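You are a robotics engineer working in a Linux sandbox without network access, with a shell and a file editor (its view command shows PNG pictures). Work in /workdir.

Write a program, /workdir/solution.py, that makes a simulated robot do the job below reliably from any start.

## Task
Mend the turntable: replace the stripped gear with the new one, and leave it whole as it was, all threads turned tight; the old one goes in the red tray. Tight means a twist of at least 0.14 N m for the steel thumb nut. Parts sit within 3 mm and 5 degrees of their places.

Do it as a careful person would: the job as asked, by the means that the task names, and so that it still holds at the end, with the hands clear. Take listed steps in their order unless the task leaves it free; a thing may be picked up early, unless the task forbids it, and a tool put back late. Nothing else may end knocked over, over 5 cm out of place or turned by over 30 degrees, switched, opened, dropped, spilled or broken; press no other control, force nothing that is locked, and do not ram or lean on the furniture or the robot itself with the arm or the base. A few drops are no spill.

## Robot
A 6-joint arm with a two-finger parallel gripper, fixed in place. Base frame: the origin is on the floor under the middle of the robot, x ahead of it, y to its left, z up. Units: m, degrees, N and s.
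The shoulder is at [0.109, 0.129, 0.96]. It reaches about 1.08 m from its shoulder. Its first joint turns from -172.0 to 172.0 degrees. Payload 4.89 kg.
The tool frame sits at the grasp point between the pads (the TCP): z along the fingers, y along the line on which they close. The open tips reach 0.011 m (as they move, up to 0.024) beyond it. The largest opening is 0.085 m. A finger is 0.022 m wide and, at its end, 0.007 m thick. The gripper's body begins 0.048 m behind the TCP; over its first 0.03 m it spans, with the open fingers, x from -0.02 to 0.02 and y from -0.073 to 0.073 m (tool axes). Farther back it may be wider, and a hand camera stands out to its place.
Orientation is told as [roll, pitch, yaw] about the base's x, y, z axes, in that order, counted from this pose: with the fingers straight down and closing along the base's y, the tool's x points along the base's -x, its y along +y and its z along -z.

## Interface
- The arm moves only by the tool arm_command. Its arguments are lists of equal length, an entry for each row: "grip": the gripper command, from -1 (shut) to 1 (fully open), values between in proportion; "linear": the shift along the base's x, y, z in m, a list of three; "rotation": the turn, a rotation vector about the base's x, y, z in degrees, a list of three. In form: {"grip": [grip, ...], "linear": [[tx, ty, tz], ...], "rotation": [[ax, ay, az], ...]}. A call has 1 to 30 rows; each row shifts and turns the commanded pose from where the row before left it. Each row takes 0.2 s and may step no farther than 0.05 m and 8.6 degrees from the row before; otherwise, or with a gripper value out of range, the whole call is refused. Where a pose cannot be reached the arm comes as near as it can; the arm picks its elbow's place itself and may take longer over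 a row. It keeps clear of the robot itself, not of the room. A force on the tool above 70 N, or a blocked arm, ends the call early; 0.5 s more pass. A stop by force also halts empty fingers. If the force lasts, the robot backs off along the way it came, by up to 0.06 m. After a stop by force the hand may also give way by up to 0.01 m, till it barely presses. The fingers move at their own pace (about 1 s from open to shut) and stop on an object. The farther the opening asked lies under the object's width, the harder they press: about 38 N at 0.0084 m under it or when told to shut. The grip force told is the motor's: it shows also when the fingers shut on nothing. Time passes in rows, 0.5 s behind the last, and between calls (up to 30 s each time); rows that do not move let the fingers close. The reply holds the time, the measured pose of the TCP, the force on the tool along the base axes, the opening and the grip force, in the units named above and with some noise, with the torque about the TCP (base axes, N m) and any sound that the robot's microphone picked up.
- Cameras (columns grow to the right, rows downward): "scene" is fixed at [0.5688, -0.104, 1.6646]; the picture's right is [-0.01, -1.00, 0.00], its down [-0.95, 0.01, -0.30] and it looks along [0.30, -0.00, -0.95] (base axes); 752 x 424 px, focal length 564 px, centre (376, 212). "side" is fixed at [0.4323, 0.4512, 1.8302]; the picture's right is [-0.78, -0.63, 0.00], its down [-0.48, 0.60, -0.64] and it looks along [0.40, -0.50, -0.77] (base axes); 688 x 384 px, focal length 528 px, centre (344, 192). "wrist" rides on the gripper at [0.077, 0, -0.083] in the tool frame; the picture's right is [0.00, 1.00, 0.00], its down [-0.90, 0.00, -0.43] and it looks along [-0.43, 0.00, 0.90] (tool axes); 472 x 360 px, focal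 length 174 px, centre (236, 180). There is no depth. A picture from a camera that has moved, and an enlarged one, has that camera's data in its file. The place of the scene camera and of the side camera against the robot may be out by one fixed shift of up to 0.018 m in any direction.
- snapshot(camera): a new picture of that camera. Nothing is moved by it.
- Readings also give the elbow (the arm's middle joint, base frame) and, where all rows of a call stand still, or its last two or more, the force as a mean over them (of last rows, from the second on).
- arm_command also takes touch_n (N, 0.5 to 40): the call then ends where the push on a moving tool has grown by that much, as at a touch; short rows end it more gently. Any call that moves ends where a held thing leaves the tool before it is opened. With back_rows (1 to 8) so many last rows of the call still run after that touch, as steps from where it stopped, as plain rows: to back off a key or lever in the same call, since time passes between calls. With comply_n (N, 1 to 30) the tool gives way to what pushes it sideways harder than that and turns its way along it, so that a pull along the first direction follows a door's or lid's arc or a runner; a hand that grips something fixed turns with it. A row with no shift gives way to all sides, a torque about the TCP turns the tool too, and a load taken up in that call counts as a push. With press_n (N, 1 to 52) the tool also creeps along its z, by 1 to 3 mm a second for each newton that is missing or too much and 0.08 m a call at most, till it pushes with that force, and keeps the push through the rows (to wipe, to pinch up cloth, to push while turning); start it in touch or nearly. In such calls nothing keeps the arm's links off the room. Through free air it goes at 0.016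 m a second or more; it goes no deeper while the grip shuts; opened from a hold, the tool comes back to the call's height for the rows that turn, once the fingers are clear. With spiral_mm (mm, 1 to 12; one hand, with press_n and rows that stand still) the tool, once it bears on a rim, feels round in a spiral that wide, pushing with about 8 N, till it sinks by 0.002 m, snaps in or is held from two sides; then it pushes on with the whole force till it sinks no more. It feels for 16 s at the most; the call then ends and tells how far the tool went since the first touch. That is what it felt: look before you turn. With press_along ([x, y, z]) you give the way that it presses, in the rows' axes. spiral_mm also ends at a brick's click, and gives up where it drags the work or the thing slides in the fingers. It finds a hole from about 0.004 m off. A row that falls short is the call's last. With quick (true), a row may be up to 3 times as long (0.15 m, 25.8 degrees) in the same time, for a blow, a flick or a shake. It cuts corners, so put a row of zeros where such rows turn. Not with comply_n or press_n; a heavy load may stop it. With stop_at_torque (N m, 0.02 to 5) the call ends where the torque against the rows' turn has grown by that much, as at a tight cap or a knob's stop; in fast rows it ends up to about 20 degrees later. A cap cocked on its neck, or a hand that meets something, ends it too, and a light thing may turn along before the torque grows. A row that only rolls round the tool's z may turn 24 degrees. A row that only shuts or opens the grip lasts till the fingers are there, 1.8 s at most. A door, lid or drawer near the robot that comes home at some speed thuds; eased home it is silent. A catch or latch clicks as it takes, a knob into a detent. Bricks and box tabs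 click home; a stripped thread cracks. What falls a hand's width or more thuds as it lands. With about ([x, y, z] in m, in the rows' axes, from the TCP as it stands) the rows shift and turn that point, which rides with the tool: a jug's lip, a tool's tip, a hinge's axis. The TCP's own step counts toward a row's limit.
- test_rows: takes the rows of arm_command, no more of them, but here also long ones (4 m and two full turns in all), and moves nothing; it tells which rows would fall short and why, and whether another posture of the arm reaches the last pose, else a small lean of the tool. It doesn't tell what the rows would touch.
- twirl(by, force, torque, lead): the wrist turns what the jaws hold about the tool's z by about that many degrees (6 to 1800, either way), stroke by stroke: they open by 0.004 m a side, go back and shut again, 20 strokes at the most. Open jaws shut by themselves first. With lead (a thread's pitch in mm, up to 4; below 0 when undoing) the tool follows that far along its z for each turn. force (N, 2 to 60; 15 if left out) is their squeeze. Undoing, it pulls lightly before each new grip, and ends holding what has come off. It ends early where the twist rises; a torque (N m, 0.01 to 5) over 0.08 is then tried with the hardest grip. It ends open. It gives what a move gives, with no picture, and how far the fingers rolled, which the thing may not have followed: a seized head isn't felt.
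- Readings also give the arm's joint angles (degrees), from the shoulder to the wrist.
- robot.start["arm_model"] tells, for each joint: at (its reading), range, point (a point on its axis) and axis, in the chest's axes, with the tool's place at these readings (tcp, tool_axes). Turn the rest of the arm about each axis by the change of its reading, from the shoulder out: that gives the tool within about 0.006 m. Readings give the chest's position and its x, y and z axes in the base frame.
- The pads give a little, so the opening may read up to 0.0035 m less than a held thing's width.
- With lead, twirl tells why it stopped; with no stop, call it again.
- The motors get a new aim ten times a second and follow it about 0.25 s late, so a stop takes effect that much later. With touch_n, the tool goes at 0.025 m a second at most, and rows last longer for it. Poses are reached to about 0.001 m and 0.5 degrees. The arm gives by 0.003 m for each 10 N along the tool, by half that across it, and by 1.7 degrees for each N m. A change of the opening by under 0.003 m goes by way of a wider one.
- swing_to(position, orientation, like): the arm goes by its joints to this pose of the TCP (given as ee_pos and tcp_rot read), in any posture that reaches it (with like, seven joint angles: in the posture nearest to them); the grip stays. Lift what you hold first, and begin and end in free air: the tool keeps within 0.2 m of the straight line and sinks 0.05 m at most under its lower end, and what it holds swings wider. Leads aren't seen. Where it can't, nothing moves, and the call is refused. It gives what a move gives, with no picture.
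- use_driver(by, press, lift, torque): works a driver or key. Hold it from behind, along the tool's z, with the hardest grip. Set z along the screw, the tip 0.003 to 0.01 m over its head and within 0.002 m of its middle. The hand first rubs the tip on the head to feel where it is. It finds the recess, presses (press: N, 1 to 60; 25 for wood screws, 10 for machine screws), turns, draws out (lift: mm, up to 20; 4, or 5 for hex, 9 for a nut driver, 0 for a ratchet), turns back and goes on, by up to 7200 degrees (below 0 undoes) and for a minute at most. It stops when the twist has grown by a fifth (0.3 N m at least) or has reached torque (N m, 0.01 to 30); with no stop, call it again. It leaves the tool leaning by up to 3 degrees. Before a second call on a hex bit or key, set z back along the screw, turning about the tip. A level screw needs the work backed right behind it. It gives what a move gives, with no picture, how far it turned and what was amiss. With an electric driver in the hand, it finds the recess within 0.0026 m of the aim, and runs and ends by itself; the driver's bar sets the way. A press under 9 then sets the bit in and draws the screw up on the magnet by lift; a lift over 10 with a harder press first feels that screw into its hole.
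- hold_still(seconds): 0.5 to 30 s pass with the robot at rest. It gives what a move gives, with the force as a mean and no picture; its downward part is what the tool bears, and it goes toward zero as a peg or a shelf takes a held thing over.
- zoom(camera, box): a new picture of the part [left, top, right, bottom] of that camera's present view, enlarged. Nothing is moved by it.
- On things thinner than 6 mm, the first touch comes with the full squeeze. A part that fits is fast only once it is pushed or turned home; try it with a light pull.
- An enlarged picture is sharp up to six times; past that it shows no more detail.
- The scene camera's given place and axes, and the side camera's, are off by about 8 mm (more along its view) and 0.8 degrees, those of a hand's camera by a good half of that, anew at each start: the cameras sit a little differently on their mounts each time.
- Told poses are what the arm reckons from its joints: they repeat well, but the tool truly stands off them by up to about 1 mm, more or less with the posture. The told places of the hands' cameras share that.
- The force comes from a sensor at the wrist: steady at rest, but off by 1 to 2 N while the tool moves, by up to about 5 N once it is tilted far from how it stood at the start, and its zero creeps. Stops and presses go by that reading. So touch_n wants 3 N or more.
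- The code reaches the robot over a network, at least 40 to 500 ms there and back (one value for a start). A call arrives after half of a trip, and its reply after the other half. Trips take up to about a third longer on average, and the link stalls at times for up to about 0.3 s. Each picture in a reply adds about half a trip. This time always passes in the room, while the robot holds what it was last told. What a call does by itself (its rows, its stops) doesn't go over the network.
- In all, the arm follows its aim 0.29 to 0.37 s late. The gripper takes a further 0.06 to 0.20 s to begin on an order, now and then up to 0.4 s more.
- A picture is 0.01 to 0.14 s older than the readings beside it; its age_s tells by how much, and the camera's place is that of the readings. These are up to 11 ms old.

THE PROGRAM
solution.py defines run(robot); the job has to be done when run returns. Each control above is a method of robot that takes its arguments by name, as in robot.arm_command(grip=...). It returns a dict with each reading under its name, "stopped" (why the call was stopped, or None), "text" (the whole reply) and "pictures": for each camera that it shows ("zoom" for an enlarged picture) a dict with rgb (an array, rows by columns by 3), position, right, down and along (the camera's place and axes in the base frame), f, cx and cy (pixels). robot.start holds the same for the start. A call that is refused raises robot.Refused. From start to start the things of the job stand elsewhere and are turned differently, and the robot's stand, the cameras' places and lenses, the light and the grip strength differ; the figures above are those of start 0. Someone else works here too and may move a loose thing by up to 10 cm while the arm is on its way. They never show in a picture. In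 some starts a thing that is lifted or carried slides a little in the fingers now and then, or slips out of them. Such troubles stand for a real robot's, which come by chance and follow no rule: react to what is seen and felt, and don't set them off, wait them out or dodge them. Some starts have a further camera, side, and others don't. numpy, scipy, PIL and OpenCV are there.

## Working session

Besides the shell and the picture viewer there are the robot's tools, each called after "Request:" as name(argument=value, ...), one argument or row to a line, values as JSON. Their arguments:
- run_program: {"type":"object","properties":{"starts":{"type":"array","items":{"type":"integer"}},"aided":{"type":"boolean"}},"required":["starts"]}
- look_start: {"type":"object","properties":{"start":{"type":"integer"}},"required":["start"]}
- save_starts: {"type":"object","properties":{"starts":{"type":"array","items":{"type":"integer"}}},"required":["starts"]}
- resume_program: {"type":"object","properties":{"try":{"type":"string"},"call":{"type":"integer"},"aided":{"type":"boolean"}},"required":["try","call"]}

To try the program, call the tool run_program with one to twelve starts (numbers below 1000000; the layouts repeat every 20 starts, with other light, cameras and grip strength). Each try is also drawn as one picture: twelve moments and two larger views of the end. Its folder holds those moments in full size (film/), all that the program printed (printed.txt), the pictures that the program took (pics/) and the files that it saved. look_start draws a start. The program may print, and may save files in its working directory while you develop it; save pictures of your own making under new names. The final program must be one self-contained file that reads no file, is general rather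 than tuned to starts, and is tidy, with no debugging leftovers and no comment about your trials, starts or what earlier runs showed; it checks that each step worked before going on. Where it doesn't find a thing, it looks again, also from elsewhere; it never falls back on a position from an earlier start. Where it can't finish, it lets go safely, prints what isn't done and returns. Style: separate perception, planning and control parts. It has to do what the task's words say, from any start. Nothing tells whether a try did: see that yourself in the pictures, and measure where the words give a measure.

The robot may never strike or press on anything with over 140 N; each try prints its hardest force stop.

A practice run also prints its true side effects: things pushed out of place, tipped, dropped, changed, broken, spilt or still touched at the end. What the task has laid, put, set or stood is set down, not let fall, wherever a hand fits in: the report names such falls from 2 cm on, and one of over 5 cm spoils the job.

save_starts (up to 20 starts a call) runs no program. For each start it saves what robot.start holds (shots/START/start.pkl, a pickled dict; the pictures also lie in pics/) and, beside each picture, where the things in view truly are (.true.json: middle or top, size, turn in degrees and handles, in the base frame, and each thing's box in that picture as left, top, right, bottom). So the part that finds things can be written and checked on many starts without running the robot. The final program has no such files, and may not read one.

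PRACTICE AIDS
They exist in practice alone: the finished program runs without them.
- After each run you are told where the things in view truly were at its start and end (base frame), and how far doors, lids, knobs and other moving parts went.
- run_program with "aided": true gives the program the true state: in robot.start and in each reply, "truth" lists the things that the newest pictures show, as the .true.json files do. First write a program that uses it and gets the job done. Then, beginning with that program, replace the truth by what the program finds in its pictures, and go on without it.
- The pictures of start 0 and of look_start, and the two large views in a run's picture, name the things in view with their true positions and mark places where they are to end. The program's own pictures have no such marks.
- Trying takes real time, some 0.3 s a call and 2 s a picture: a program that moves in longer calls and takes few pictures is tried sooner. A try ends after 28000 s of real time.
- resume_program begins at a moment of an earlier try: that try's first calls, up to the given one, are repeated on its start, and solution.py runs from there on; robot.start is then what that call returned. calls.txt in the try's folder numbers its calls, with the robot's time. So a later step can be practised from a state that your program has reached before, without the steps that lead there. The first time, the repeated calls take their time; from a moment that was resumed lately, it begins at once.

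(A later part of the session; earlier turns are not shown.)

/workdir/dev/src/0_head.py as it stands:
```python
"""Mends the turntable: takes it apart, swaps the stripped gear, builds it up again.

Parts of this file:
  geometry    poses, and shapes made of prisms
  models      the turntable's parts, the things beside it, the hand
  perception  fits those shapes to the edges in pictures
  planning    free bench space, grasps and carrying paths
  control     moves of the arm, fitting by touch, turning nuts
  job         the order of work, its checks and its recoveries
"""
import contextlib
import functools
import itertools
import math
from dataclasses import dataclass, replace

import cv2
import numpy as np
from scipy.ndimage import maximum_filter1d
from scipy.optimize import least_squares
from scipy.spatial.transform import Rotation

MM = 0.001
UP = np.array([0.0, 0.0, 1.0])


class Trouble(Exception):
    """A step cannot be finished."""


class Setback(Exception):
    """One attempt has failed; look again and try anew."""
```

```bash
cd /workdir && wc -l dev/src/* && cat dev/build.sh && cat dev/src/6_job.py
```

```text
   34 dev/src/0_head.py
  186 dev/src/1_geometry.py
  188 dev/src/2_models.py
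  355 dev/src/3_perception.py
  505 dev/src/4_planning.py
  265 dev/src/5_control.py
  478 dev/src/6_job.py
 2011 total
#!/bin/bash
# dev/build.sh [debug]
cd /workdir; : > solution.py
for f in dev/src/*.py; do python - "$f" <<'PY' >> solution.py
import sys; s=open(sys.argv[1]).read().strip('\n'); print(('' if sys.argv[1].endswith('0_head.py') else '\n\n')+s)
PY
done
[ -n "$1" ] && cat dev/debug.py >> solution.py
[ "$1" = drop ] && cat dev/debug_drop.py >> solution.py
python -m pyflakes solution.py 2>/dev/null | head; python -c "import ast;ast.parse(open('solution.py').read())"; wc -l solution.py

# ---------------------------------------------------------------- job

MOST_ATTEMPTS, MOST_MOVES, MOST_STRETCHES = 9, 7, 12
LEAST_EVIDENCE = 1.3
OVERVIEW_HEIGHT, SEARCH_HEIGHT = 0.26, 0.18
CAP_HEIGHT = MOTOR.seat.at[2] + MOTOR.shape.size[2]

# The tool's yaw, and the motor's cap in the tool frame, for the pictures that show how the camera is mounted.
MOUNT_VIEWS = ((0, (0.04, 0.06, 0.10)), (90, (0, -0.06, 0.05)), (90, (0.07, 0.03, 0.05)), (0, (0, 0, 0.045)),
               (-90, (0.07, -0.05, 0.06)), (-90, (-0.01, 0.05, 0.10)), (-150, (0, 0, 0.05)))


def close_height(thing):
    """The TCP's height for a close look; the fingers clear the thing even if it has landed on the base."""
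    return HOVER + max(10 * MM, thing.shape.size[2] - 30 * MM)


class Lookout:
    """Takes the hand's camera round, to make the map of the bench and to keep it true."""

    def __init__(self, robot, arm):
        self.robot, self.arm = robot, arm
        self.eye, self.reach, self.bench = Eye(robot, arm), Reach(robot.start), None

    def planner(self, thing=None):
        return Planner(self.bench, self.reach, thing)

    def travel(self, tool, opening=None):
        """Takes the empty hand up from the bench, and only then changes its opening and goes over to a pose."""
        arm, planner = self.arm, self.planner()
        clear = max(min(tool.at[2], self.bench.z + HOVER), planner.route(arm.aim, tool, arm.outline())[0].at[2])
        if clear > arm.aim.at[2] + 5 * MM:
            arm.go(Pose(at_height(arm.aim.at, clear), arm.aim.axes))
        if opening is not None:
            arm.set_jaws(opening)
        arm.go(*planner.route(arm.aim, tool, arm.outline()), tool)

    def view_from(self, tool, points=None, opening=None):
        self.travel(tool, opening)
        return self.eye.view(points)

    def overview(self, point, aside):
        return self.view_from(fingers_down(point + (0, aside, OVERVIEW_HEIGHT), 0))

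    def survey(self):
        """Finds the turntable, measures the camera's mount and the bench's height, and maps the bench."""
        self._find_turntable()
        bench, turntable = self.bench, self.bench.model(BASE)
        cap = bench.pose_of(MOTOR).out(UP * MOTOR.shape.size[2])
        shots = [self._shoot_cap(cap, *view) for view in MOUNT_VIEWS]
        self.eye.mount, cap, error = solve_mount(shots, CAMERA_MOUNT, cap)
        if error > 1.5 * MM:
            raise Setback("the pictures of the motor's cap do not agree")
        bench.poses[BASE] = bench.poses[BASE].shifted(cap - bench.pose_of(MOTOR).out(UP * MOTOR.shape.size[2]))
        bench.z = bench.poses[BASE].at[2]
        views = [self.overview(bench.poses[BASE].at, aside) for aside in (-0.27, -0.09, 0.09, 0.27)]
        bench.poses[BASE] = fit(turntable, bench.poses[BASE], views, slack=ON_A_LEVEL).pose
        for thing in (TRAY, REST, NEW_GEAR):
            self._spot(thing, views)
        bench.map_unknown(views)
        bench.set_height(self._touch_bench())
        self.eye.mount, _, _ = solve_mount(shots, CAMERA_MOUNT, cap, bench.z + CAP_HEIGHT)

    def _find_turntable(self):
        for aside in (0.09, 0.2, 0.3):
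            guesses = [sighting for camera in self.robot.start['pictures'] for sighting in
                       spot_turntable(View(self.robot.snapshot(camera=camera)['pictures'][camera]))]
            ahead = Pose(at_height(self.arm.aim.at + (0.2, 0, 0), BENCH_HEIGHT))
            self.bench = Bench(best_of(guesses).pose if guesses else ahead)
            point = at_height(self.bench.poses[BASE].at - (0.08, 0, 0), max(self.bench.z, BENCH_HEIGHT))
            views = [self.overview(point, side * aside) for side in (1, -1)]
            sightings = [fit(TURNTABLE_OUTLINE, sighting.pose, views, slack=UPRIGHT, reach=25 * MM)
                         for view in views for sighting in spot_turntable(view)[:2]]
            if sightings and best_of(sightings).share > 0.36:
                self.bench = Bench(best_of(sightings).pose)
                return
        raise Trouble('the turntable was not found')

    def _shoot_cap(self, cap, yaw, offset):
        tool = fingers_down(cap, yaw)
        self.travel(Pose(tool.out(-np.array(offset)), tool.axes))
        return self.eye.shoot(cap + grid(25 * MM, 25 * MM))

    def _spot(self, thing, views):
        """Maps a thing that stands somewhere on the bench; one that does not show is searched for later."""
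        bench = self.bench
        patches = [(middle, half_side, (0.0,)) for middle, half_side, _ in
                   bench.patches(thing, bench.poses[BASE].at, 0.42, 70 * MM)]
        sightings = search(thing, views, patches, screens=bench.solids(), slack=ON_A_LEVEL, step=4 * MM)
        sightings = [sighting for sighting in sightings
                     if sighting.share > 0.8 * thing.least_share and bench.has_room_for(thing, sighting.pose)]
        if sightings:
            bench.poses[thing] = max(sightings, key=lambda sighting: (
                sighting.evidence - apart(sighting.pose.at, bench.poses[BASE].at) / 0.15)).pose

    def _touch_bench(self):
        """The bench's height, felt with the finger tips on a bare spot beside the turntable."""
        planner = self.planner()
        spots = planner.free_spots((70 * MM, 50 * MM), self.bench.poses[BASE].at)
        if not spots:
            raise Setback('no bare bench shows')
        self.travel(fingers_down(spots[0] + UP * HOVER, planner.usual_yaw), PEEPING_WIDTH)
        miss = self.arm.set_down(spots[0] + UP * tip_reach(self.arm.width), doubt=25 * MM)
        self.arm.go(self.arm.aim.shifted(UP * 40 * MM))
        if abs(miss) > 23 * MM:
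            raise Setback('the bench is not felt where it is seen')
        return self.bench.z + miss + TIPS_GIVE

    def confirm(self, thing):
        """Looks from here whether the thing is where the map has it, and refines the map; else strikes it off."""
        bench = self.bench
        if thing in bench.mounted:
            self.confirm(BASE)
        model, pose = bench.model(thing), bench.pose_of(thing)
        view = self.eye.view(surroundings(model, pose, 20 * MM))
        sighting = look_up(model, pose, view, bench.solids(thing))
        shift, spin = apart(sighting.pose.at, pose.at), abs(wrap(sighting.pose.yaw - pose.yaw))
        most_shift, most_spin = (3 * MM, 3 if thing.long else 8) if thing in bench.mounted else (6 * MM, 10)
        if sighting.share < model.least_share or shift > most_shift or spin > most_spin:
            bench.strike_off(thing)
            raise Setback(f'the {thing.name} is not where it was')
        from_above = unit(view.camera.at - pose.at)[2] > math.cos(math.radians(50))
        if thing not in bench.mounted and from_above:
            bench.poses[thing] = sighting.pose

    def find(self, thing):
        """Searches for a thing that is not on the map, then checks those beside it, which it may have knocked."""
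        bench = self.bench
        if not self._search(thing, MOST_STRETCHES):
            raise Trouble(f'the {thing.name} was not found')
        for other in bench.neighbours(thing, 50 * MM):
            pose = bench.poses[other]
            with contextlib.suppress(Setback):
                self.inspect(other)
            if bench.lacks(other) and not self._search(other, 1):
                bench.enter(other, pose)

    def inspect(self, thing):
        """Goes over a thing to confirm it."""
        model = self.bench.model(thing)
        points = self.bench.pose_of(thing).out(model.shape.corners)
        for tool in self.planner().viewpoints(points, close_height(model), 1):
            self.travel(tool, PEEPING_WIDTH)
            self.confirm(thing)

    def _search(self, thing, stretches):
        """Looks where the thing last was, then in so many stretches of bench, farther and farther from there."""
        former = self.bench.missing.get(thing, self.bench.poses[BASE])
        if thing in self.bench.missing and self._study(thing, former, former):
            return True
        return any(self._study(thing, sighting.pose, former)
                   for centre in self.planner(thing).search_places(former.at)[:stretches]
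                   for sighting in self._scan(thing, centre))

    def _views_of(self, thing, points, height):
        tools, known = self.planner(thing).viewpoints(points, height, 3), self.bench.solids(thing)
        return [self.view_from(tool, points, PEEPING_WIDTH).overlook(known) for tool in tools], known

    def _scan(self, thing, centre):
        """The few likeliest sightings round a place."""
        bench, model = self.bench, self.bench.model(thing)
        views, known = self._views_of(thing, centre + grid(SEARCH_RADIUS, SEARCH_RADIUS), SEARCH_HEIGHT)
        if len(views) < 2:
            return []
        sightings = search(model, views, bench.patches(thing, centre, SEARCH_RADIUS), model.tilts, known,
                           step=max(3 * MM, model.shape.radius / 15), tries=24)
        sightings = [sighting for sighting in sightings
                     if sighting.share > 0.6 * model.least_share and bench.has_room_for(thing, sighting.pose)]
        return distinct(model, sightings)[:3]

    def _study(self, thing, guess, former):
        """Looks closely from three sides; if the thing is near the guessed pose, puts it on the map."""
        bench, model = self.bench, self.bench.model(thing)
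        views, known = self._views_of(thing, surroundings(model, guess, 25 * MM), close_height(model))
        if len(views) < 2:
            return False
        patches = bench.patches(thing, guess.out(model.shape.middle), 0.0, 24 * MM)
        sightings = [fit(model, guess, views, known), *search(model, views, patches, model.tilts, known)]
        sightings = [sighting for sighting in sightings if sighting.share > model.least_share
                     and sighting.evidence > LEAST_EVIDENCE and bench.has_room_for(thing, sighting.pose)]
        if not sightings:
            return False
        pose = best_of(sightings).pose
        if thing in NUTS:
            pose = fit(thing, right_way_round(thing, pose, views, known), views, known).pose
        bench.enter(thing, turned_like(thing, pose, former))
        return True


@dataclass
class Place:
    """Where a part is to stand: in the frame of its host, or in the robot's if that is None."""
    host: Thing
    pose: Pose
    period: float       # the turns about the upright that are as good; 0 for any


class Mender:
    """Takes the turntable apart and builds it up again, one checked transfer at a time."""

    def __init__(self, robot):
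        self.arm = Arm(robot)
        self.lookout = Lookout(robot, self.arm)
        self.home, self.tight = self.arm.tool, set()
        self.steps = [
            ('surveying the bench', self._prepare),
            *[(f'taking off the {part.name}', functools.partial(self._bring, part, False)) for part in TAKING_APART],
            *[(f'fitting the {part.name}', functools.partial(self._bring, part, True)) for part in BUILDING_UP],
            ('checking the tray', self._check_tray)]

    @property
    def bench(self):
        return self.lookout.bench

    def mend(self):
        while self.steps:
            self._persist(*self.steps[0])
            self.steps.pop(0)

    def withdraw(self):
        """Sets down whatever is still held, and takes the hand away."""
        if self.bench is None:
            return
        for step in (self._set_aside, self._let_go, lambda: self.lookout.travel(self.home)):
            with contextlib.suppress(Setback, Trouble):
                step()

    @staticmethod
    def _persist(task, attempt):
        for _ in range(MOST_ATTEMPTS):
            try:
                return attempt()
            except Setback as setback:
                print(f'{task}: {setback}; trying again')
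        raise Trouble(f'{task} failed {MOST_ATTEMPTS} times')

    def _prepare(self):
        self.lookout.survey()
        for part in sorted(set(TAKING_APART) - {MOTOR, OLD_GEAR}, key=lambda part: (-part.shape.radius, part.name)):
            self.bench.reserved[part] = self.lookout.planner(part).parking_place(self.bench.pose_of(part).at)

    def _check_tray(self):
        self._bring(OLD_GEAR, False)
        self.lookout.inspect(OLD_GEAR)

    def _bring(self, part, fitting):
        """One attempt to get a part on to its seat, or else to the place where it is kept."""
        try:
            self._set_aside()
            for _ in range(MOST_MOVES):
                place = self._seat(part) if fitting else self._keeping_place(part)
                for thing in (BASE, place.host, part):
                    if thing is not None and self.bench.lacks(thing):
                        self.lookout.find(thing)
                if self._has_arrived(part, place):
                    return
                self._transfer(part, place)
            raise Setback('it does not stay where it is put')
        except Dropped as dropped:
            self.bench.missing[dropped.part] = dropped.pose
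            raise

    def _has_arrived(self, part, place):
        bench = self.bench
        if place.host is BASE:
            return part in bench.mounted and (part not in NUTS or part in self.tight)
        if part in bench.mounted or not bench.stands(part, bench.poses[part]):
            return False
        return place.host is None or apart(bench.poses[part].at, bench.poses[place.host].at) < 25 * MM

    @staticmethod
    def _seat(part):
        raised = part.seat.shifted(UP * THREAD_LENGTH) if part in NUTS else part.seat
        return Place(BASE, raised, 360 if part.long else part.period)

    def _keeping_place(self, part):
        if part is MOTOR:
            return Place(REST, Pose(UP * MOTOR_IN_REST), part.period)
        if part is OLD_GEAR:
            return Place(TRAY, Pose(UP * TRAY_FLOOR), 0)
        return self._parking_place(part, self.bench.reserved.get(part, self.arm.tool).at)

    def _parking_place(self, part, near):
        self.bench.reserved[part] = self.lookout.planner(part).parking_place(near)
        return Place(None, self.bench.reserved[part], 180 if part.long else part.period)

    def _pose_of(self, place):
        return place.pose if place.host is None else self.bench.poses[place.host] @ place.pose

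    def _place_on(self, host, pose):
        return Place(host, pose if host is None else self.bench.poses[host].inverse() @ pose, 0)

    def _transfer(self, part, place):
        """Moves the part to the place, or else a step nearer to standing free."""
        bench, planner = self.bench, self.lookout.planner(part)
        pose, transfer = bench.pose_of(part), None
        if part in bench.mounted or bench.stands(part, pose):
            pitch = MOST_PITCH if part not in NUTS and not part.long else 0
            transfer = planner.transfer(pose, planner.turnings(self._pose_of(place), place.period), pitch)
        if transfer is None or (transfer.blind and part not in bench.mounted):
            remedy = planner.remedy(pose)
            if transfer is None or (remedy is not None and not remedy.blind):
                return self._remedy(part, remedy)
        return self._move(part, transfer, place.host)

    def _move(self, part, transfer, host):
        """Carries out a transfer, and looks whether the part stays where it is put."""
        bench, place = self.bench, self._place_on(host, transfer.target)
        self._pick(part, transfer)
        tool = self._deliver(part, place)
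        bench.enter(part, bench.poses[BASE] @ part.seat if host is BASE else self._pose_of(place))
        self.lookout.travel(bench.hover(tool))
        self.lookout.confirm(part)

    def _remedy(self, part, plan):
        """Brings a part that lies awkwardly a step nearer to standing free; it then has to be found anew."""
        arm, bench = self.arm, self.bench
        if plan is None:
            self._make_room(part)
            bench.strike_off(part)
            bench.thwarted.clear()
            raise Setback('it lies where the hand cannot take it')
        if isinstance(plan, Transfer):
            self._pick(part, plan)
            self._deliver(part, self._place_on(None, plan.target))
            return
        self.lookout.travel(bench.hover(plan.tool), part.tip_span)
        self.lookout.confirm(part)
        bench.strike_off(part)
        if abs(arm.set_down(plan.tool.at)) > 9 * MM:
            raise Setback('the finger tips do not feel it')
        arm.drag(plan.shift)
        bench.missing[part] = bench.missing[part].shifted(plan.shift)

    def _make_room(self, part):
        """Takes the nearest parked part that is in the way to a place farther off."""
        bench = self.bench
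        for other in bench.neighbours(part, 60 * MM):
            pose, planner = bench.poses[other], self.lookout.planner(other)
            if other in bench.reserved and bench.stands(other, pose) and not bench.covers(part, other):
                place = self._parking_place(other, pose.at + 0.25 * unit(pose.at - bench.pose_of(part).at))
                transfer = planner.transfer(pose, planner.turnings(place.pose, place.period), 0)
                if transfer is not None and not transfer.blind:
                    return self._move(other, transfer, None)

    def _pick(self, part, transfer):
        arm, bench, lookout, in_tool, hold = self.arm, self.bench, self.lookout, transfer.grip, transfer.hold
        threaded = part in NUTS and bench.stud_under(bench.pose_of(part)) is not None
        loose = part not in bench.mounted and not threaded
        bench.thwarted += [transfer.pick] if loose else []
        lookout.travel(bench.hover(transfer.pick), hold.opening)
        lookout.confirm(part)
        pose = bench.pose_of(part)
        tool = pose @ in_tool.inverse()
        arm.go(bench.hover(tool))
        if threaded:
            arm.wind_up(1)
        if arm.feel_to(tool.at):
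            bench.strike_off(part)
            raise Setback('the fingers met something on the way to it')
        if loose and lean_of(tool) < MOST_PITCH + 1:
            lookout.confirm(part)
            pose = bench.poses[part]
            arm.go(pose @ in_tool.inverse())
        bench.strike_off(part)
        if threaded:
            self.tight.discard(part)
            arm.unscrew(part, bench.stud_under(pose).out(UP * THREAD_LENGTH) + tool.at - pose.at)
            arm.take(part, in_tool, hold.opening)
        else:
            arm.shut()
            if abs(arm.width - hold.width) > (4 if pose.tilt < 1 else 8) * MM:
                arm.open(hold.opening + max(arm.width - hold.width, 0.0))
                raise Setback('the fingers did not close on it')
            x, _, z = arm.tool.into(pose.at)
            arm.take(part, Pose((x, in_tool.at[1], z), in_tool.axes), hold.opening)
        bench.thwarted.clear()

    def _carry(self, tool):
        """Lifts the load, with a feel for anything that holds it back, and takes it over the tool's pose."""
        arm = self.arm
        start, route = arm.aim, self.lookout.planner(arm.load).route(arm.aim, tool, arm.outline())
        if route[0].at[2] > start.at[2] + MM and not arm.lift_to(route[0].at):
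            arm.feel_to(start.at, force=12)
            self._let_go()
            raise Setback('it sticks on the way up')
        arm.go(*route[1:])

    def _deliver(self, part, place):
        """Takes the load to the place, fits it or sets it down, and lifts the hand; gives the tool's pose there."""
        arm, bench, lookout = self.arm, self.bench, self.lookout
        tool = self._pose_of(place) @ arm.grip.inverse()
        if place.host is BASE and part is PLATE:    # it would hide the base, so it waits beside it for the look
            tool = tool.shifted(-math.copysign(75 * MM, tool.axes[0, 1]) * tool.axes[:, 1])
        self._carry(tool)
        if place.host is not None:
            lookout.confirm(place.host)
            self._carry(self._pose_of(place) @ arm.grip.inverse())
        self._check_grip(place)
        target = self._pose_of(place)
        tool = target @ arm.grip.inverse()
        arm.go(Pose(at_height(tool.at, arm.aim.at[2]), tool.axes))
        bench.missing[part] = target
        if place.host is BASE:
            self._fit(part, tool)
        else:
            self._put(part, tool)
        arm.go(Pose(bench.hover(tool).at, arm.aim.axes))
        return tool

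    def _check_grip(self, place):
        """Looks whether the load has slid: then it is not fitted, and a loose one goes nowhere but on the bench."""
        arm = self.arm
        if arm.loose:
            return
        former, seen = arm.grip, check_grip(arm.load, arm.grip, self.lookout.eye.view_of_load())
        arm.grip, arm.loose = seen or former, seen is None
        if arm.loose or (seen is not former and place.host is BASE):
            raise Setback('it has slid in the fingers')

    def _put(self, part, tool):
        arm = self.arm
        short = arm.set_down(tool.at)
        if short > 5 * MM and not arm.loose:
            self.bench.block(tool.at, part.shape.radius)
            if short > 20 * MM:
                arm.loose = True
                raise Setback('something is in its way')
        arm.release()

    def _fit(self, part, tool):
        arm = self.arm
        if part in NUTS:
            arm.wind_up(-1)
            tool, weight = Pose(tool.at, arm.aim.axes), arm.weigh()
        arm.feel_to(tool.at + UP * (part.entry + 4 * MM))
        if not arm.insert(tool):
            raise Setback('it does not go home')
        if part in NUTS:
            arm.screw_down(part, tool.at, weight)
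            if arm.tighten():
                self.tight.add(part)
        arm.release()

    def _set_aside(self):
        """Sets down a part that is still in the hand after a setback."""
        arm, part = self.arm, self.arm.load
        if part is None:
            return
        planner = self.lookout.planner(part)
        for place in ([] if arm.loose else [self._keeping_place(part)]) + [self._parking_place(part, arm.tool.at)]:
            if place.host is None or not self.bench.lacks(place.host):
                targets = planner.turnings(self._pose_of(place), place.period)
                _, target = planner.best_target(arm.grip, arm.width, targets)
                if target is not None:
                    self._deliver(part, self._place_on(place.host, target))
                    return
        self._let_go()

    def _let_go(self):
        """Opens the fingers; what they hold is first lowered till it bears on something."""
        arm, part = self.arm, self.arm.load
        if part is not None:
            arm.set_down(arm.aim.at - UP * (part.shape.lowest(arm.aim @ arm.grip) - self.bench.z))
            self.bench.missing[part] = arm.tool @ arm.grip
        arm.release()


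def run(robot):
    mender = Mender(robot)
    try:
        mender.mend()
        print('The turntable is mended, and the stripped gear is in the red tray.')
    except (Trouble, robot.Refused) as trouble:
        print(f'Stopped: {trouble}. Not done: {"; ".join(task for task, _ in mender.steps)}.')
    with contextlib.suppress(robot.Refused):
        mender.withdraw()
```

```bash
cd /workdir && cat dev/src/4_planning.py
```

```text
# ---------------------------------------------------------------- planning

MAP_CELLS = 1100
TIP_GAP = 1.3 * MM          # how far the finger tips stay off what lies under the gripped band
PAD_EDGE = 1.5 * MM         # the rim of a pad, which is not counted on to hold
HOVER = 125 * MM            # the TCP's height over the bench for a close look
CARRY_GAP, CARRY_FLOOR = 14 * MM, 20 * MM
MOST_LEAN, MOST_PITCH = 62.0, 25.0
MOST_FALL = 6.5 * MM        # for a part so small that the finger tips reach the bench before it
SEARCH_RADIUS = 120 * MM
BLIND_COST = 1000.0         # of a grasp that puts the finger tips where something unknown may stand
PEEPING_WIDTH = 8 * MM      # the opening at which the fingers hide little


class Bench:
    """What is where on the bench, and height maps of it with cells of 1 mm."""

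    def __init__(self, base):
        self.z = base.at[2]
        self.corner = base.at[:2] - MAP_CELLS * MM / 2
        self.poses = {BASE: base}
        self.mounted = list(TAKING_APART)
        self.missing = {}       # the things that are off the map, with their last known poses
        self.reserved = {}      # the parking place of each part
        self.thwarted = []      # tool poses at which the hand failed to take a loose part
        self.unknown = np.zeros((MAP_CELLS, MAP_CELLS), np.float32)

    def pose_of(self, thing):
        return self.poses[BASE] @ thing.seat if thing in self.mounted else self.poses.get(thing)

    def model(self, thing):
        """What to look for: the base shows with all that is mounted on it."""
        return assembly(tuple(self.mounted)) if thing is BASE else thing

    def solids(self, without=None):
        things = self.poses if without is BASE else (*self.poses, *self.mounted)
        return [(thing.shape, self.pose_of(thing)) for thing in things if thing is not without]

    def lacks(self, thing):
        return thing in self.missing or self.pose_of(thing) is None

    def strike_off(self, thing):
        """Takes a thing off the map; the base keeps its last pose there, since the seats depend on it."""
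        self.missing[thing] = self.pose_of(thing)
        self.mounted = [part for part in self.mounted if part is not thing]
        if thing is not BASE:
            self.poses.pop(thing, None)

    def enter(self, thing, pose):
        """Puts a thing on the map: squarely on its seat, its stud or its floor, if it is that near to it."""
        if self.missing.pop(thing, self.pose_of(thing)) is None:    # so far it was mapped as something unknown
            cv2.fillConvexPoly(self.unknown, cv2.convexHull(self.cells(pose.out(thing.shape.corners))), 0.0)
        if isinstance(thing, Part) and self._is_seated(thing, pose):
            self.mounted.append(thing)
        elif thing in NUTS and self.stud_under(pose) is not None:
            self.poses[thing] = Pose.upright(at_height(self.stud_under(pose).at, pose.at[2]), pose.yaw)
        elif self.stands(thing, pose) or not isinstance(thing, Part):
            self.poses[thing] = Pose.upright(at_height(pose.at, self._floor(thing, pose.at)), pose.yaw)
        else:
            self.poses[thing] = pose

    def _is_seated(self, part, pose):
        off = (self.poses[BASE] @ part.seat).inverse() @ pose
        askew = part.long and max(abs(wrap(off.yaw, part.period)), off.tilt) > 2.5
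        return np.linalg.norm(off.at) < 2.5 * MM and off.tilt < 5 and not askew

    def stud_under(self, pose):
        """The seat of the stud that a nut at this pose sits on; None if it sits on neither."""
        for seat in (self.poses[BASE] @ nut.seat for nut in NUTS):
            if apart(seat.at, pose.at) < 2.5 * MM and abs(seat.at[2] - pose.at[2]) < 9 * MM and pose.tilt < 12:
                return seat
        return None

    def _floor(self, thing, point):
        if isinstance(thing, Part) and TRAY in self.poses and np.abs(self.poses[TRAY].into(point)[:2]).max() < 52 * MM:
            return self.z + TRAY_FLOOR
        if thing is MOTOR and REST in self.poses and apart(point, self.poses[REST].at) < 8 * MM:
            return self.z + MOTOR_IN_REST
        return self.z

    def neighbours(self, thing, distance):
        """The other things that stand by themselves within this distance of one, nearest first."""
        points = self.pose_of(thing).out(thing.shape.points)
        gaps = {other: other.shape.gap_to(pose.into(points)).min()
                for other, pose in self.poses.items() if other is not thing}
        return sorted((other for other in gaps if gaps[other] < distance), key=gaps.get)

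    def covers(self, thing, other):
        """Whether a thing lies partly over another."""
        relief = self.relief([(thing.shape, self.pose_of(thing))], 0.0)
        points = self.pose_of(other).out(other.shape.points)
        return np.mean(self.height(relief, points) > points[:, 2] + MM) > 0.03

    def stands(self, thing, pose):
        """Whether it is upright on the bench, in the tray or in its rest."""
        return pose.tilt < (3 if thing.long else 8) and abs(pose.at[2] - self._floor(thing, pose.at)) < 3 * MM

    def hover(self, tool):
        """The pose from which the tool comes straight to this one, square to the line on which it closes."""
        way = unit(UP - tool.axes[:, 1] * tool.axes[2, 1])
        return tool.shifted(way * max(self.z + HOVER - tool.at[2], 45 * MM))

    def block(self, point, radius):
        """Notes that something unknown lies there."""
        cv2.circle(self.unknown, self.cells(point).tolist(), round(radius / MM), 30 * MM, -1)

    def set_height(self, z):
        self.poses = {thing: pose.shifted(UP * (z - self.z)) for thing, pose in self.poses.items()}
        self.z = z

    def cells(self, points):
        return np.rint((points[..., :2] - self.corner) / MM).astype(np.int32).clip(0, MAP_CELLS - 1)

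    def height(self, relief, points):
        """The height that a map gives under each point."""
        cells = self.cells(points)
        return self.z + relief[cells[..., 1], cells[..., 0]]

    def relief(self, solids, margin):
        relief = np.zeros_like(self.unknown)
        for hull in sorted((pose.out(hull) for shape, pose in solids for hull in shape.hulls),
                           key=lambda hull: hull[:, 2].max()):
            cv2.fillConvexPoly(relief, cv2.convexHull(self.cells(hull)), hull[:, 2].max() - self.z)
        return widened(relief, margin)

    def map_unknown(self, views):
        """Maps how high other things may stand: space is free where bare bench shows through it."""
        ticks, levels = np.arange(2.5, MAP_CELLS, 5) * MM, np.arange(0, 0.26, 0.015)
        z, y, x = np.meshgrid(levels + self.z, ticks + self.corner[1], ticks + self.corner[0], indexing='ij')
        free = np.zeros(z.shape, bool)
        for view in views:
            bare = bare_bench(view, self.poses[BASE])
            bare |= view.covered_by(self.solids()) & ~view.covered_by(view.screens)
            pixels = view.project(np.stack([x, y, z], axis=-1))
            framed = view.frames(pixels)
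            column, row = np.rint(pixels[framed]).astype(int).T
            free[framed] |= bare[row, column]
        free[-1] = True
        heights = cv2.morphologyEx(levels[free.argmax(axis=0)].astype(np.float32), cv2.MORPH_OPEN, np.ones((2, 2)))
        self.unknown = cv2.resize(heights, self.unknown.shape, interpolation=cv2.INTER_NEAREST)

    def patches(self, thing, centre, radius, half_side=30 * MM):
        """Squares of the bench round a place, each with the heights at which the thing may rest there."""
        relief = self.relief(self.solids(thing), half_side)
        for shift in grid(radius, 2 * half_side):
            middle = at_height(centre + shift, self.z)
            if np.linalg.norm(shift) <= radius + half_side / 2:
                top = self.height(relief, middle) - self.z
                yield middle, half_side, np.linspace(0, top, math.ceil(top / (9 * MM)) + 1)

    def has_room_for(self, thing, pose):
        """Whether the thing could be there, without being inside the bench or another thing."""
        points = pose.out(thing.shape.points)
        inside = points[:, 2] < self.z - 5 * MM
        for shape, place in self.solids(thing):
            inside |= shape.gap_to(place.into(points)) < 0.8 * MM
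        return inside.mean() < 0.45


def widened(relief, margin):
    return cv2.dilate(relief, cv2.getStructuringElement(cv2.MORPH_ELLIPSE, (2 * round(margin / MM) + 1,) * 2))


class Reach:
    """Which tool poses the arm can take."""

    def __init__(self, start):
        self.shoulder = np.add(start['chest position'], start['arm_model']['point'][0])

    def heading(self, point):
        """The first joint's angle that brings the wrist to a point."""
        distance = max(apart(point, self.shoulder), WRIST_ASIDE)
        return bearing(point - self.shoulder) - math.degrees(math.asin(WRIST_ASIDE / distance))

    def wrist(self, tool):
        """The middles of the three wrist joints, from the tool back; None if the pose is out of reach."""
        last = tool.out(-UP * WRIST_TO_TCP)
        aside = turn('z', self.heading(last))[:, 1]
        link = unit(np.cross(tool.axes[:, 2], aside))
        joints = np.array([last, last - WRIST_LINK * link, last - WRIST_LINK * link - WRIST_ASIDE * aside])
        stretch = np.linalg.norm(joints[2] - self.shoulder)
        untwisted = -tool.axes[:, 0] @ link > math.cos(math.radians(166))
        return joints if 0.25 < stretch < UPPER_ARM_AND_FOREARM - 6 * MM and untwisted else None

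    def twist_and_lean(self, tool):
        """A tool's axes as a turn about the upright, within the last joint's range, and a lean after it."""
        axis = np.cross(-UP, tool.axes[:, 2])
        lean = unit(axis) * math.acos(np.clip(-tool.axes[2, 2], -1, 1))
        yaw = Pose(tool.at, Rotation.from_rotvec(-lean).as_matrix() @ tool.axes).yaw
        heading = self.heading(tool.at)
        return heading + wrap(yaw - heading), lean


def lean_of(tool):
    return 180.0 - tool.tilt


def fingers_down(at, yaw):
    return Pose(at, turn('z', yaw) @ FINGERS_DOWN)


@dataclass
class Transfer:
    """A way to move a part: where the tool takes it and by what, how it sits in the hand, where it is to end."""
    pick: Pose
    hold: Hold
    grip: Pose
    target: Pose
    cost: float

    @property
    def blind(self):
        return self.cost >= BLIND_COST


@dataclass
class Drag:
    """A way to slide a part over the bench: where the tool presses on it, and the shift."""
    tool: Pose
    shift: np.ndarray
    blind = False


class Planner:
    """Plans for moving one thing among all the others as they stand now."""

    def __init__(self, bench, reach, thing=None):
        self.bench, self.reach, self.thing = bench, reach, thing
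        astray = [(other.shape, pose) for other, pose in bench.missing.items() if other is not thing]
        self.tight = bench.relief(bench.solids(thing) + astray, 2 * MM)
        self.usual_yaw = bench.poses[BASE].yaw + 180.0

    def roomy(self):
        return widened(self.tight, 10 * MM)

    def taken(self):
        return np.maximum(self.roomy, widened(self.bench.unknown, 22 * MM))

    def depth(self, relief, points):
        """How far the points would have to rise to be clear of a height map."""
        return np.max(self.bench.height(relief, points) - points[:, 2])

    def awkwardness(self, tool, width, caution=100):
        """A cost of the hand being there, infinite if it cannot be; 'caution' weighs being in unknown space."""
        joints, over = self.reach.wrist(tool), Pose(at_height(tool.at, self.bench.z + HOVER), tool.axes)
        if joints is None or self.reach.wrist(over) is None:
            return math.inf
        fingers = tool.out(finger_points(width))
        bulk = np.vstack([tool.out(CAMERA_BODY), joints - UP * WRIST_RADIUS])
        if self.depth(self.tight, fingers) > -0.5 * MM or self.depth(self.roomy, bulk) > -4 * MM:
            return math.inf
        points = np.vstack([fingers, bulk])
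        in_unknown = np.clip(self.bench.height(self.bench.unknown, points) - points[:, 2], 0, 30 * MM) / (30 * MM)
        near_things = self.bench.height(self.roomy, fingers) > fingers[:, 2]
        yaw, _ = self.reach.twist_and_lean(tool)
        return (caution * in_unknown.mean() + 30 * near_things.mean() + (lean_of(tool) / 20) ** 2
                + abs(wrap(yaw - self.usual_yaw)) / 60)

    def grasps(self, pose, most_pitch):
        """The (cost, tool pose, hold) of the ways to grip the part where it is, cheapest first."""
        holds, spins, options = self.thing.holds(pose), (0, 180), []
        if not self.thing.long:
            way = bearing(pose.axes[:, 2]) if pose.tilt > 1 else self.usual_yaw
            holds = [replace(holds[0], frame=Pose(pose.at, turn('z', way) @ turn('y', pose.tilt)))]
            spins = spins if 45 <= pose.tilt <= 135 else range(0, 360, 15)
        for hold, spin, pitch in itertools.product(holds, spins, range(-180, 180, 5)):
            axes = hold.frame.axes @ turn('z', spin) @ turn('y', pitch) @ FINGERS_DOWN
            if abs(pitch) > min(most_pitch, 15 if hold.in_windows else 180) or lean_of(Pose(pose.at, axes)) > MOST_LEAN:
                continue
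            tools = (self._grasp(hold, axes, back) for back in (0, 6 * MM, 12 * MM))
            tool = next((tool for tool in tools if tool is None or not self._fouls(tool, hold, pose)), None)
            if tool is not None and not self._has_failed(tool) and self._can_back_off(tool):
                cost = self.awkwardness(tool, hold.width) + self._blindness(tool, hold.width) + 25 * hold.in_windows
                askew = 30 * apart(hold.frame.at, pose.at) + (abs(pitch) / 4 if most_pitch < 90 else 0)
                options.append((cost + askew, tool, hold))
        return sorted((option for option in options if option[0] < math.inf), key=lambda option: option[0])

    def _grasp(self, hold, axes, back):
        """The tool with these axes, as deep round the band as there is room, less 'back'; None if it hardly holds."""
        (low, high), (sin, _, cos), tip = hold.band, -hold.frame.axes[:, 2] @ axes, tip_reach(hold.width)
        beyond = TIP_GAP + PAD_HALF * (abs(cos) + abs(sin))
        level = low + beyond if cos > 0.3 else high - beyond if cos < -0.3 else (low + high) / 2
        tool = Pose(hold.frame.out(UP * (level + back)) - axes[:, 2] * (tip - PAD_HALF), axes)
        tool = tool.shifted(UP * max(0.0, self.depth(self.tight, tool.out(finger_points(hold.width))) + MM))
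        x, y, z = tool.into(hold.frame.out(np.outer(np.arange(low, high, 0.5 * MM), UP))).T
        between_pads = (np.abs(x) < PAD_HALF - PAD_EDGE) & (z < tip - PAD_EDGE) & (z > tip - 35 * MM)
        centred = abs(y[0]) < (hold.opening - hold.width) / 4
        return tool if between_pads.sum() * 0.5 * MM >= 3 * MM and centred else None

    def _fouls(self, tool, hold, pose):
        """Whether the open fingers would meet the part itself on their way down to it."""
        if pose.tilt < 10 or hold.in_windows:
            return False
        far_below = tool.into(tool.at - 10 * unit(self.bench.hover(tool).at - tool.at))
        return hand(hold.opening).hides(tool.into(pose.out(self.thing.shape.points)), far_below).any()

    def _has_failed(self, tool):
        return any(np.linalg.norm(tool.at - other.at) < 15 * MM and angle_of(tool.axes.T @ other.axes) < 22
                   for other in self.bench.thwarted)

    def _can_back_off(self, tool):
        return self.reach.wrist(self.bench.hover(tool)) is not None

    def _blindness(self, tool, width):
        fingers = tool.out(finger_points(width))
        tips = fingers[fingers[:, 2] < fingers[:, 2].min() + 12 * MM]
        return BLIND_COST * (self.depth(self.bench.unknown, np.vstack(tips + grid(12 * MM, 12 * MM)[:, None])) > 0)

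    def transfer(self, pose, targets, most_pitch):
        """The cheapest way from a pose to one of the (cost, pose) targets; None if there is none."""
        best = None
        for cost, pick, hold in self.grasps(pose, most_pitch) if targets else ():
            grip = pick.inverse() @ pose
            extra, target = self.best_target(grip, hold.width, targets, best.cost - cost if best else math.inf)
            if target is not None:
                best = Transfer(pick, hold, grip, target, cost + extra)
        return best

    def best_target(self, grip, width, targets, limit=math.inf):
        """The cost and the pose of the cheapest target for a part held so; no pose if none is under the limit."""
        best = None
        for cost, target in targets:
            tool = target @ grip.inverse()
            if cost < limit and lean_of(tool) <= MOST_LEAN and self._can_back_off(tool):
                cost += self.awkwardness(tool, width)
                if cost < limit:
                    best, limit = target, cost
        return limit, best

    def turnings(self, place, period):
        """A place turned about the upright by all multiples of the period, with a cost for the turn."""
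        turns = sorted(wrap(np.arange(0, 360, period or 15)), key=abs)
        return [(abs(angle) / 45, Pose(place.at, turn('z', angle) @ place.axes)) for angle in turns]

    def free_spots(self, size, near, sparing=()):
        """Bare places in reach for a rectangle that lies along the base, nearest first."""
        bench, base = self.bench, self.bench.poses[BASE]
        taken = np.maximum(self.taken, bench.relief(sparing, 12 * MM))
        along, across = (np.linspace(-side / 2, side / 2, math.ceil(side / (8 * MM)) + 1) for side in size)
        footprint = np.array(list(itertools.product(along, across, [0.0]))) @ base.axes.T
        spots = at_height(base.at, bench.z) + grid(0.42, 10 * MM) @ base.axes.T
        spots = spots[np.all(bench.height(taken, spots[:, None] + footprint) <= bench.z + MM, axis=1)]
        spots = [spot for spot in spots if self.reach.wrist(fingers_down(spot + UP * 0.17, self.usual_yaw)) is not None]
        return sorted(spots, key=lambda spot: apart(spot, near))

    def parking_place(self, near):
        """An upright place with room for the part and the fingers round it; if it can be, none kept for another."""
        size = self.thing.shape.size[:2]
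        kept = [(part.shape, pose) for part, pose in self.bench.reserved.items() if part is not self.thing]
        spots = self.free_spots(size + (10 * MM, 50 * MM), near, kept) or self.free_spots(size + (0, 30 * MM), near)
        if not spots:
            raise Trouble(f'there is no free place on the bench for the {self.thing.name}')
        return Pose(spots[0], self.bench.poses[BASE].axes)

    def remedy(self, pose):
        """A transfer or a drag that brings a fallen or hemmed-in part a step nearer to standing free; else None."""
        last_resort = None
        for plan in filter(None, self._remedies(pose)):
            if not plan.blind:
                return plan
            last_resort = last_resort or plan
        return last_resort

    def _remedies(self, pose):
        part = self.thing
        if pose.tilt < 45 and not part.on_edge(pose):
            places = self.turnings(self.parking_place(pose.at), 180 if part.long else 0)
            yield self.transfer(pose, places, MOST_PITCH)
            yield self._drag(pose)
            yield self.transfer(pose, places, MOST_LEAN)
        else:
            spots = self._scattered(self.free_spots((25 * MM, 25 * MM), pose.out(part.shape.middle)))
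            yield self._turn_over(pose, spots)
            yield self._lay_ready(pose, spots)
            if part.long or not self._lies_free(pose, 180):
                yield self._drag(pose)

    def _turn_over(self, pose, spots):
        """Stands a lying part up, or turns one that is upside down half of the way."""
        part = self.thing
        if part.long:
            tilts = {part.settling if part.on_edge(pose) else 0.0 if pose.tilt < 135 else part.lying}
        else:
            tilts = {0.0, part.settling} if pose.tilt < 135 else {part.lying}
        targets = [(10 * apart(spot, pose.at) + tilt / 6 + 3 * fall / MM, target.shifted(UP * fall))
                   for tilt, fall in itertools.product(tilts, (0, MOST_FALL))
                   for spot, target in self._restings(pose, spots, range(0, 360, 30), tilt)]
        return self.transfer(pose, targets, 180)

    def _lay_ready(self, pose, spots):
        """Moves the part, lying as it is, to where the hand has the most room to turn it over."""
        tilt, targets = 180.0 if pose.tilt >= 135 else self.thing.lying, []
        same_all_round = tilt == 180 and not self.thing.long
        for spot, target in self._restings(pose, spots, [0] if same_all_round else range(-135, 180, 45), tilt):
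            next_step = self._turn_over(target, [spot])
            if next_step:
                targets += [(3 * next_step.cost + cost, turned) for cost, turned in
                            self.turnings(target, 30 if same_all_round else 360)]
        return self.transfer(pose, sorted(targets, key=lambda target: target[0]), 180)

    def _restings(self, pose, spots, yaws, tilt):
        """The (spot, pose) where the part has room, tilted toward a yaw over the side that is down now.

        A long part that is upside down can only be turned end over end.
        """
        part, shape = self.thing, self.thing.shape
        spins = [bearing(pose.axes[2] * (-1, 1, 0))]
        if part.long:
            spins = [90 * round(spins[0] / 90)] if pose.tilt < 135 or part.on_edge(pose) else [0, 180]
        for spot, yaw, spin in itertools.product(spots, yaws, spins):
            origin = Pose(np.zeros(3), turn('z', yaw) @ turn('y', tilt) @ turn('z', spin))
            target = origin.shifted(spot - at_height(origin.out(shape.middle), shape.lowest(origin)))
            if self.bench.height(self.taken, target.out(shape.points)).max() <= self.bench.z + MM:
                yield spot, target

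    @staticmethod
    def _scattered(spots, spacing=40 * MM, most=30):
        chosen = []
        for spot in spots:
            if len(chosen) < most and all(apart(spot, other) > spacing for other in chosen):
                chosen.append(spot)
        return chosen

    def _drag(self, pose):
        """The shortest clear slide over the bench to where the part can be gripped."""
        part, bench = self.thing, self.bench
        relief, points = np.maximum(self.tight, bench.unknown), pose.out(part.shape.points)
        points = points[bench.height(relief, points) < points[:, 2] + 2 * MM]
        settles = pose.tilt < max(45, part.settling + 10)
        flat, most_pitch = (Pose.upright(pose.at, pose.yaw), 0) if settles else (pose, 180)
        flat = flat.shifted(UP * (bench.z - part.shape.lowest(flat)))
        for distance, heading in itertools.product(np.arange(25, 170, 15) * MM, self.usual_yaw + np.arange(0, 360, 15)):
            shift = distance * turn('z', heading)[:, 0]
            way = np.linspace(np.zeros(3), shift, math.ceil(distance / (4 * MM)))
            nearly = flat.shifted(0.65 * shift)
            if (self.depth(relief, np.vstack(way[:, None] + points)) < 2 * MM
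                    and self.depth(self.tight, nearly.out(part.shape.points)) < MM
                    and all(self._lies_free(end, most_pitch) for end in (nearly, flat.shifted(shift)))):
                tool = self._presser(pose, way[::3])
                if tool is not None:
                    return Drag(tool, shift)
        return None

    def _lies_free(self, pose, most_pitch):
        return any(cost < BLIND_COST for cost, *_ in self.grasps(pose, most_pitch))

    def _presser(self, pose, way):
        """The tool with its finger tips on the part, turned and leaning so that it can go all the way."""
        part, points, tools = self.thing, pose.out(self.thing.shape.points), []
        middle = pose.out(part.shape.middle)
        outward = unit(np.cross(middle - self.reach.shoulder, UP))
        for spin, lean in itertools.product(range(0, 360, 180 if part.long else 30), (0, 15, 30)):
            tips = fingers_down(middle, bearing(pose.axes[:, 0]) + 90 + spin)
            under = np.all(np.abs(tips.into(points)[:, :2]) < (PAD_HALF, part.tip_span / 2 + 7 * MM), axis=1)
            tips = tips.moved(UP * (points[under, 2].max() - middle[2]), lean * outward)
            tools.append(Pose(tips.out(-UP * tip_reach(part.tip_span)), tips.axes))
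        costs = [max(self.awkwardness(tool.shifted(shift), part.tip_span) for shift in way) for tool in tools]
        return tools[np.argmin(costs)] if min(costs) < math.inf else None

    def search_places(self, near):
        """The middles of the stretches of bench in which to search, nearest first."""
        bench = self.bench
        places = sorted(at_height(near, bench.z) + grid(0.54, 1.5 * SEARCH_RADIUS), key=lambda place: apart(place, near))
        return [place for place in places
                if np.mean(bench.height(bench.unknown, place + grid(0.09, 0.01)) <= bench.z) > 0.15]

    def viewpoints(self, points, height, count):
        """Tool poses, turned well apart, from which the hand's camera sees the points."""
        middle = at_height(points.mean(axis=0), max(self.bench.z + height, points[:, 2].max() + 45 * MM))
        inward = unit(at_height(self.reach.shoulder - middle, 0))
        options = []
        for yaw, back in itertools.product(self.usual_yaw + np.arange(0, 360, 30), np.arange(0, 0.2, 0.03)):
            tool = fingers_down(middle + back * inward, yaw)
            hidden = hand(PEEPING_WIDTH).hides(tool.into(points), CAMERA_MOUNT.at).mean()
            options.append((self.awkwardness(tool, PEEPING_WIDTH, caution=5000) + 100 * back + 12 * hidden, yaw, tool))
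        chosen = []
        for cost, yaw, tool in sorted(options, key=lambda option: option[0]):
            if cost < math.inf and all(abs(wrap(yaw - tool.yaw)) > 75 for tool in chosen):
                chosen.append(tool)
        return chosen[:count]

    def route(self, start, end, points):
        """Tool poses from one to another that keep the points, which ride with the tool, over everything."""
        (yaw, lean), (end_yaw, end_lean) = self.reach.twist_and_lean(start), self.reach.twist_and_lean(end)
        turning = abs(end_yaw - yaw) + math.degrees(np.linalg.norm(end_lean - lean))
        count = math.ceil(max(apart(start.at, end.at) / (22 * MM), turning / 8.2, 1))
        poses = [Pose(start.at + share * (end.at - start.at),
                      Rotation.from_rotvec(lean + share * (end_lean - lean)).as_matrix()
                      @ turn('z', yaw + share * (end_yaw - yaw)) @ FINGERS_DOWN)
                 for share in np.linspace(0, 1, count + 1)]
        others = np.clip(self.bench.unknown, CARRY_FLOOR, 45 * MM)
        relief = widened(np.maximum(self.tight, others), 12 * MM)
        least = [pose.at[2] + self.depth(relief, pose.out(points)) + CARRY_GAP for pose in poses]
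        least = maximum_filter1d(least, 3)
        heights = np.minimum(np.maximum.accumulate(least), np.maximum.accumulate(least[::-1])[::-1])
        return [Pose(at_height(pose.at, max(pose.at[2], z)), pose.axes) for pose, z in zip(poses, heights)]


@functools.lru_cache(maxsize=None)
def finger_points(width):
    """Points of the gripper, both shut on a part this wide and open round it."""
    return np.vstack([hand(width).points, hand(min(width + FINGER_SPARE, FULL_OPENING)).points])
```

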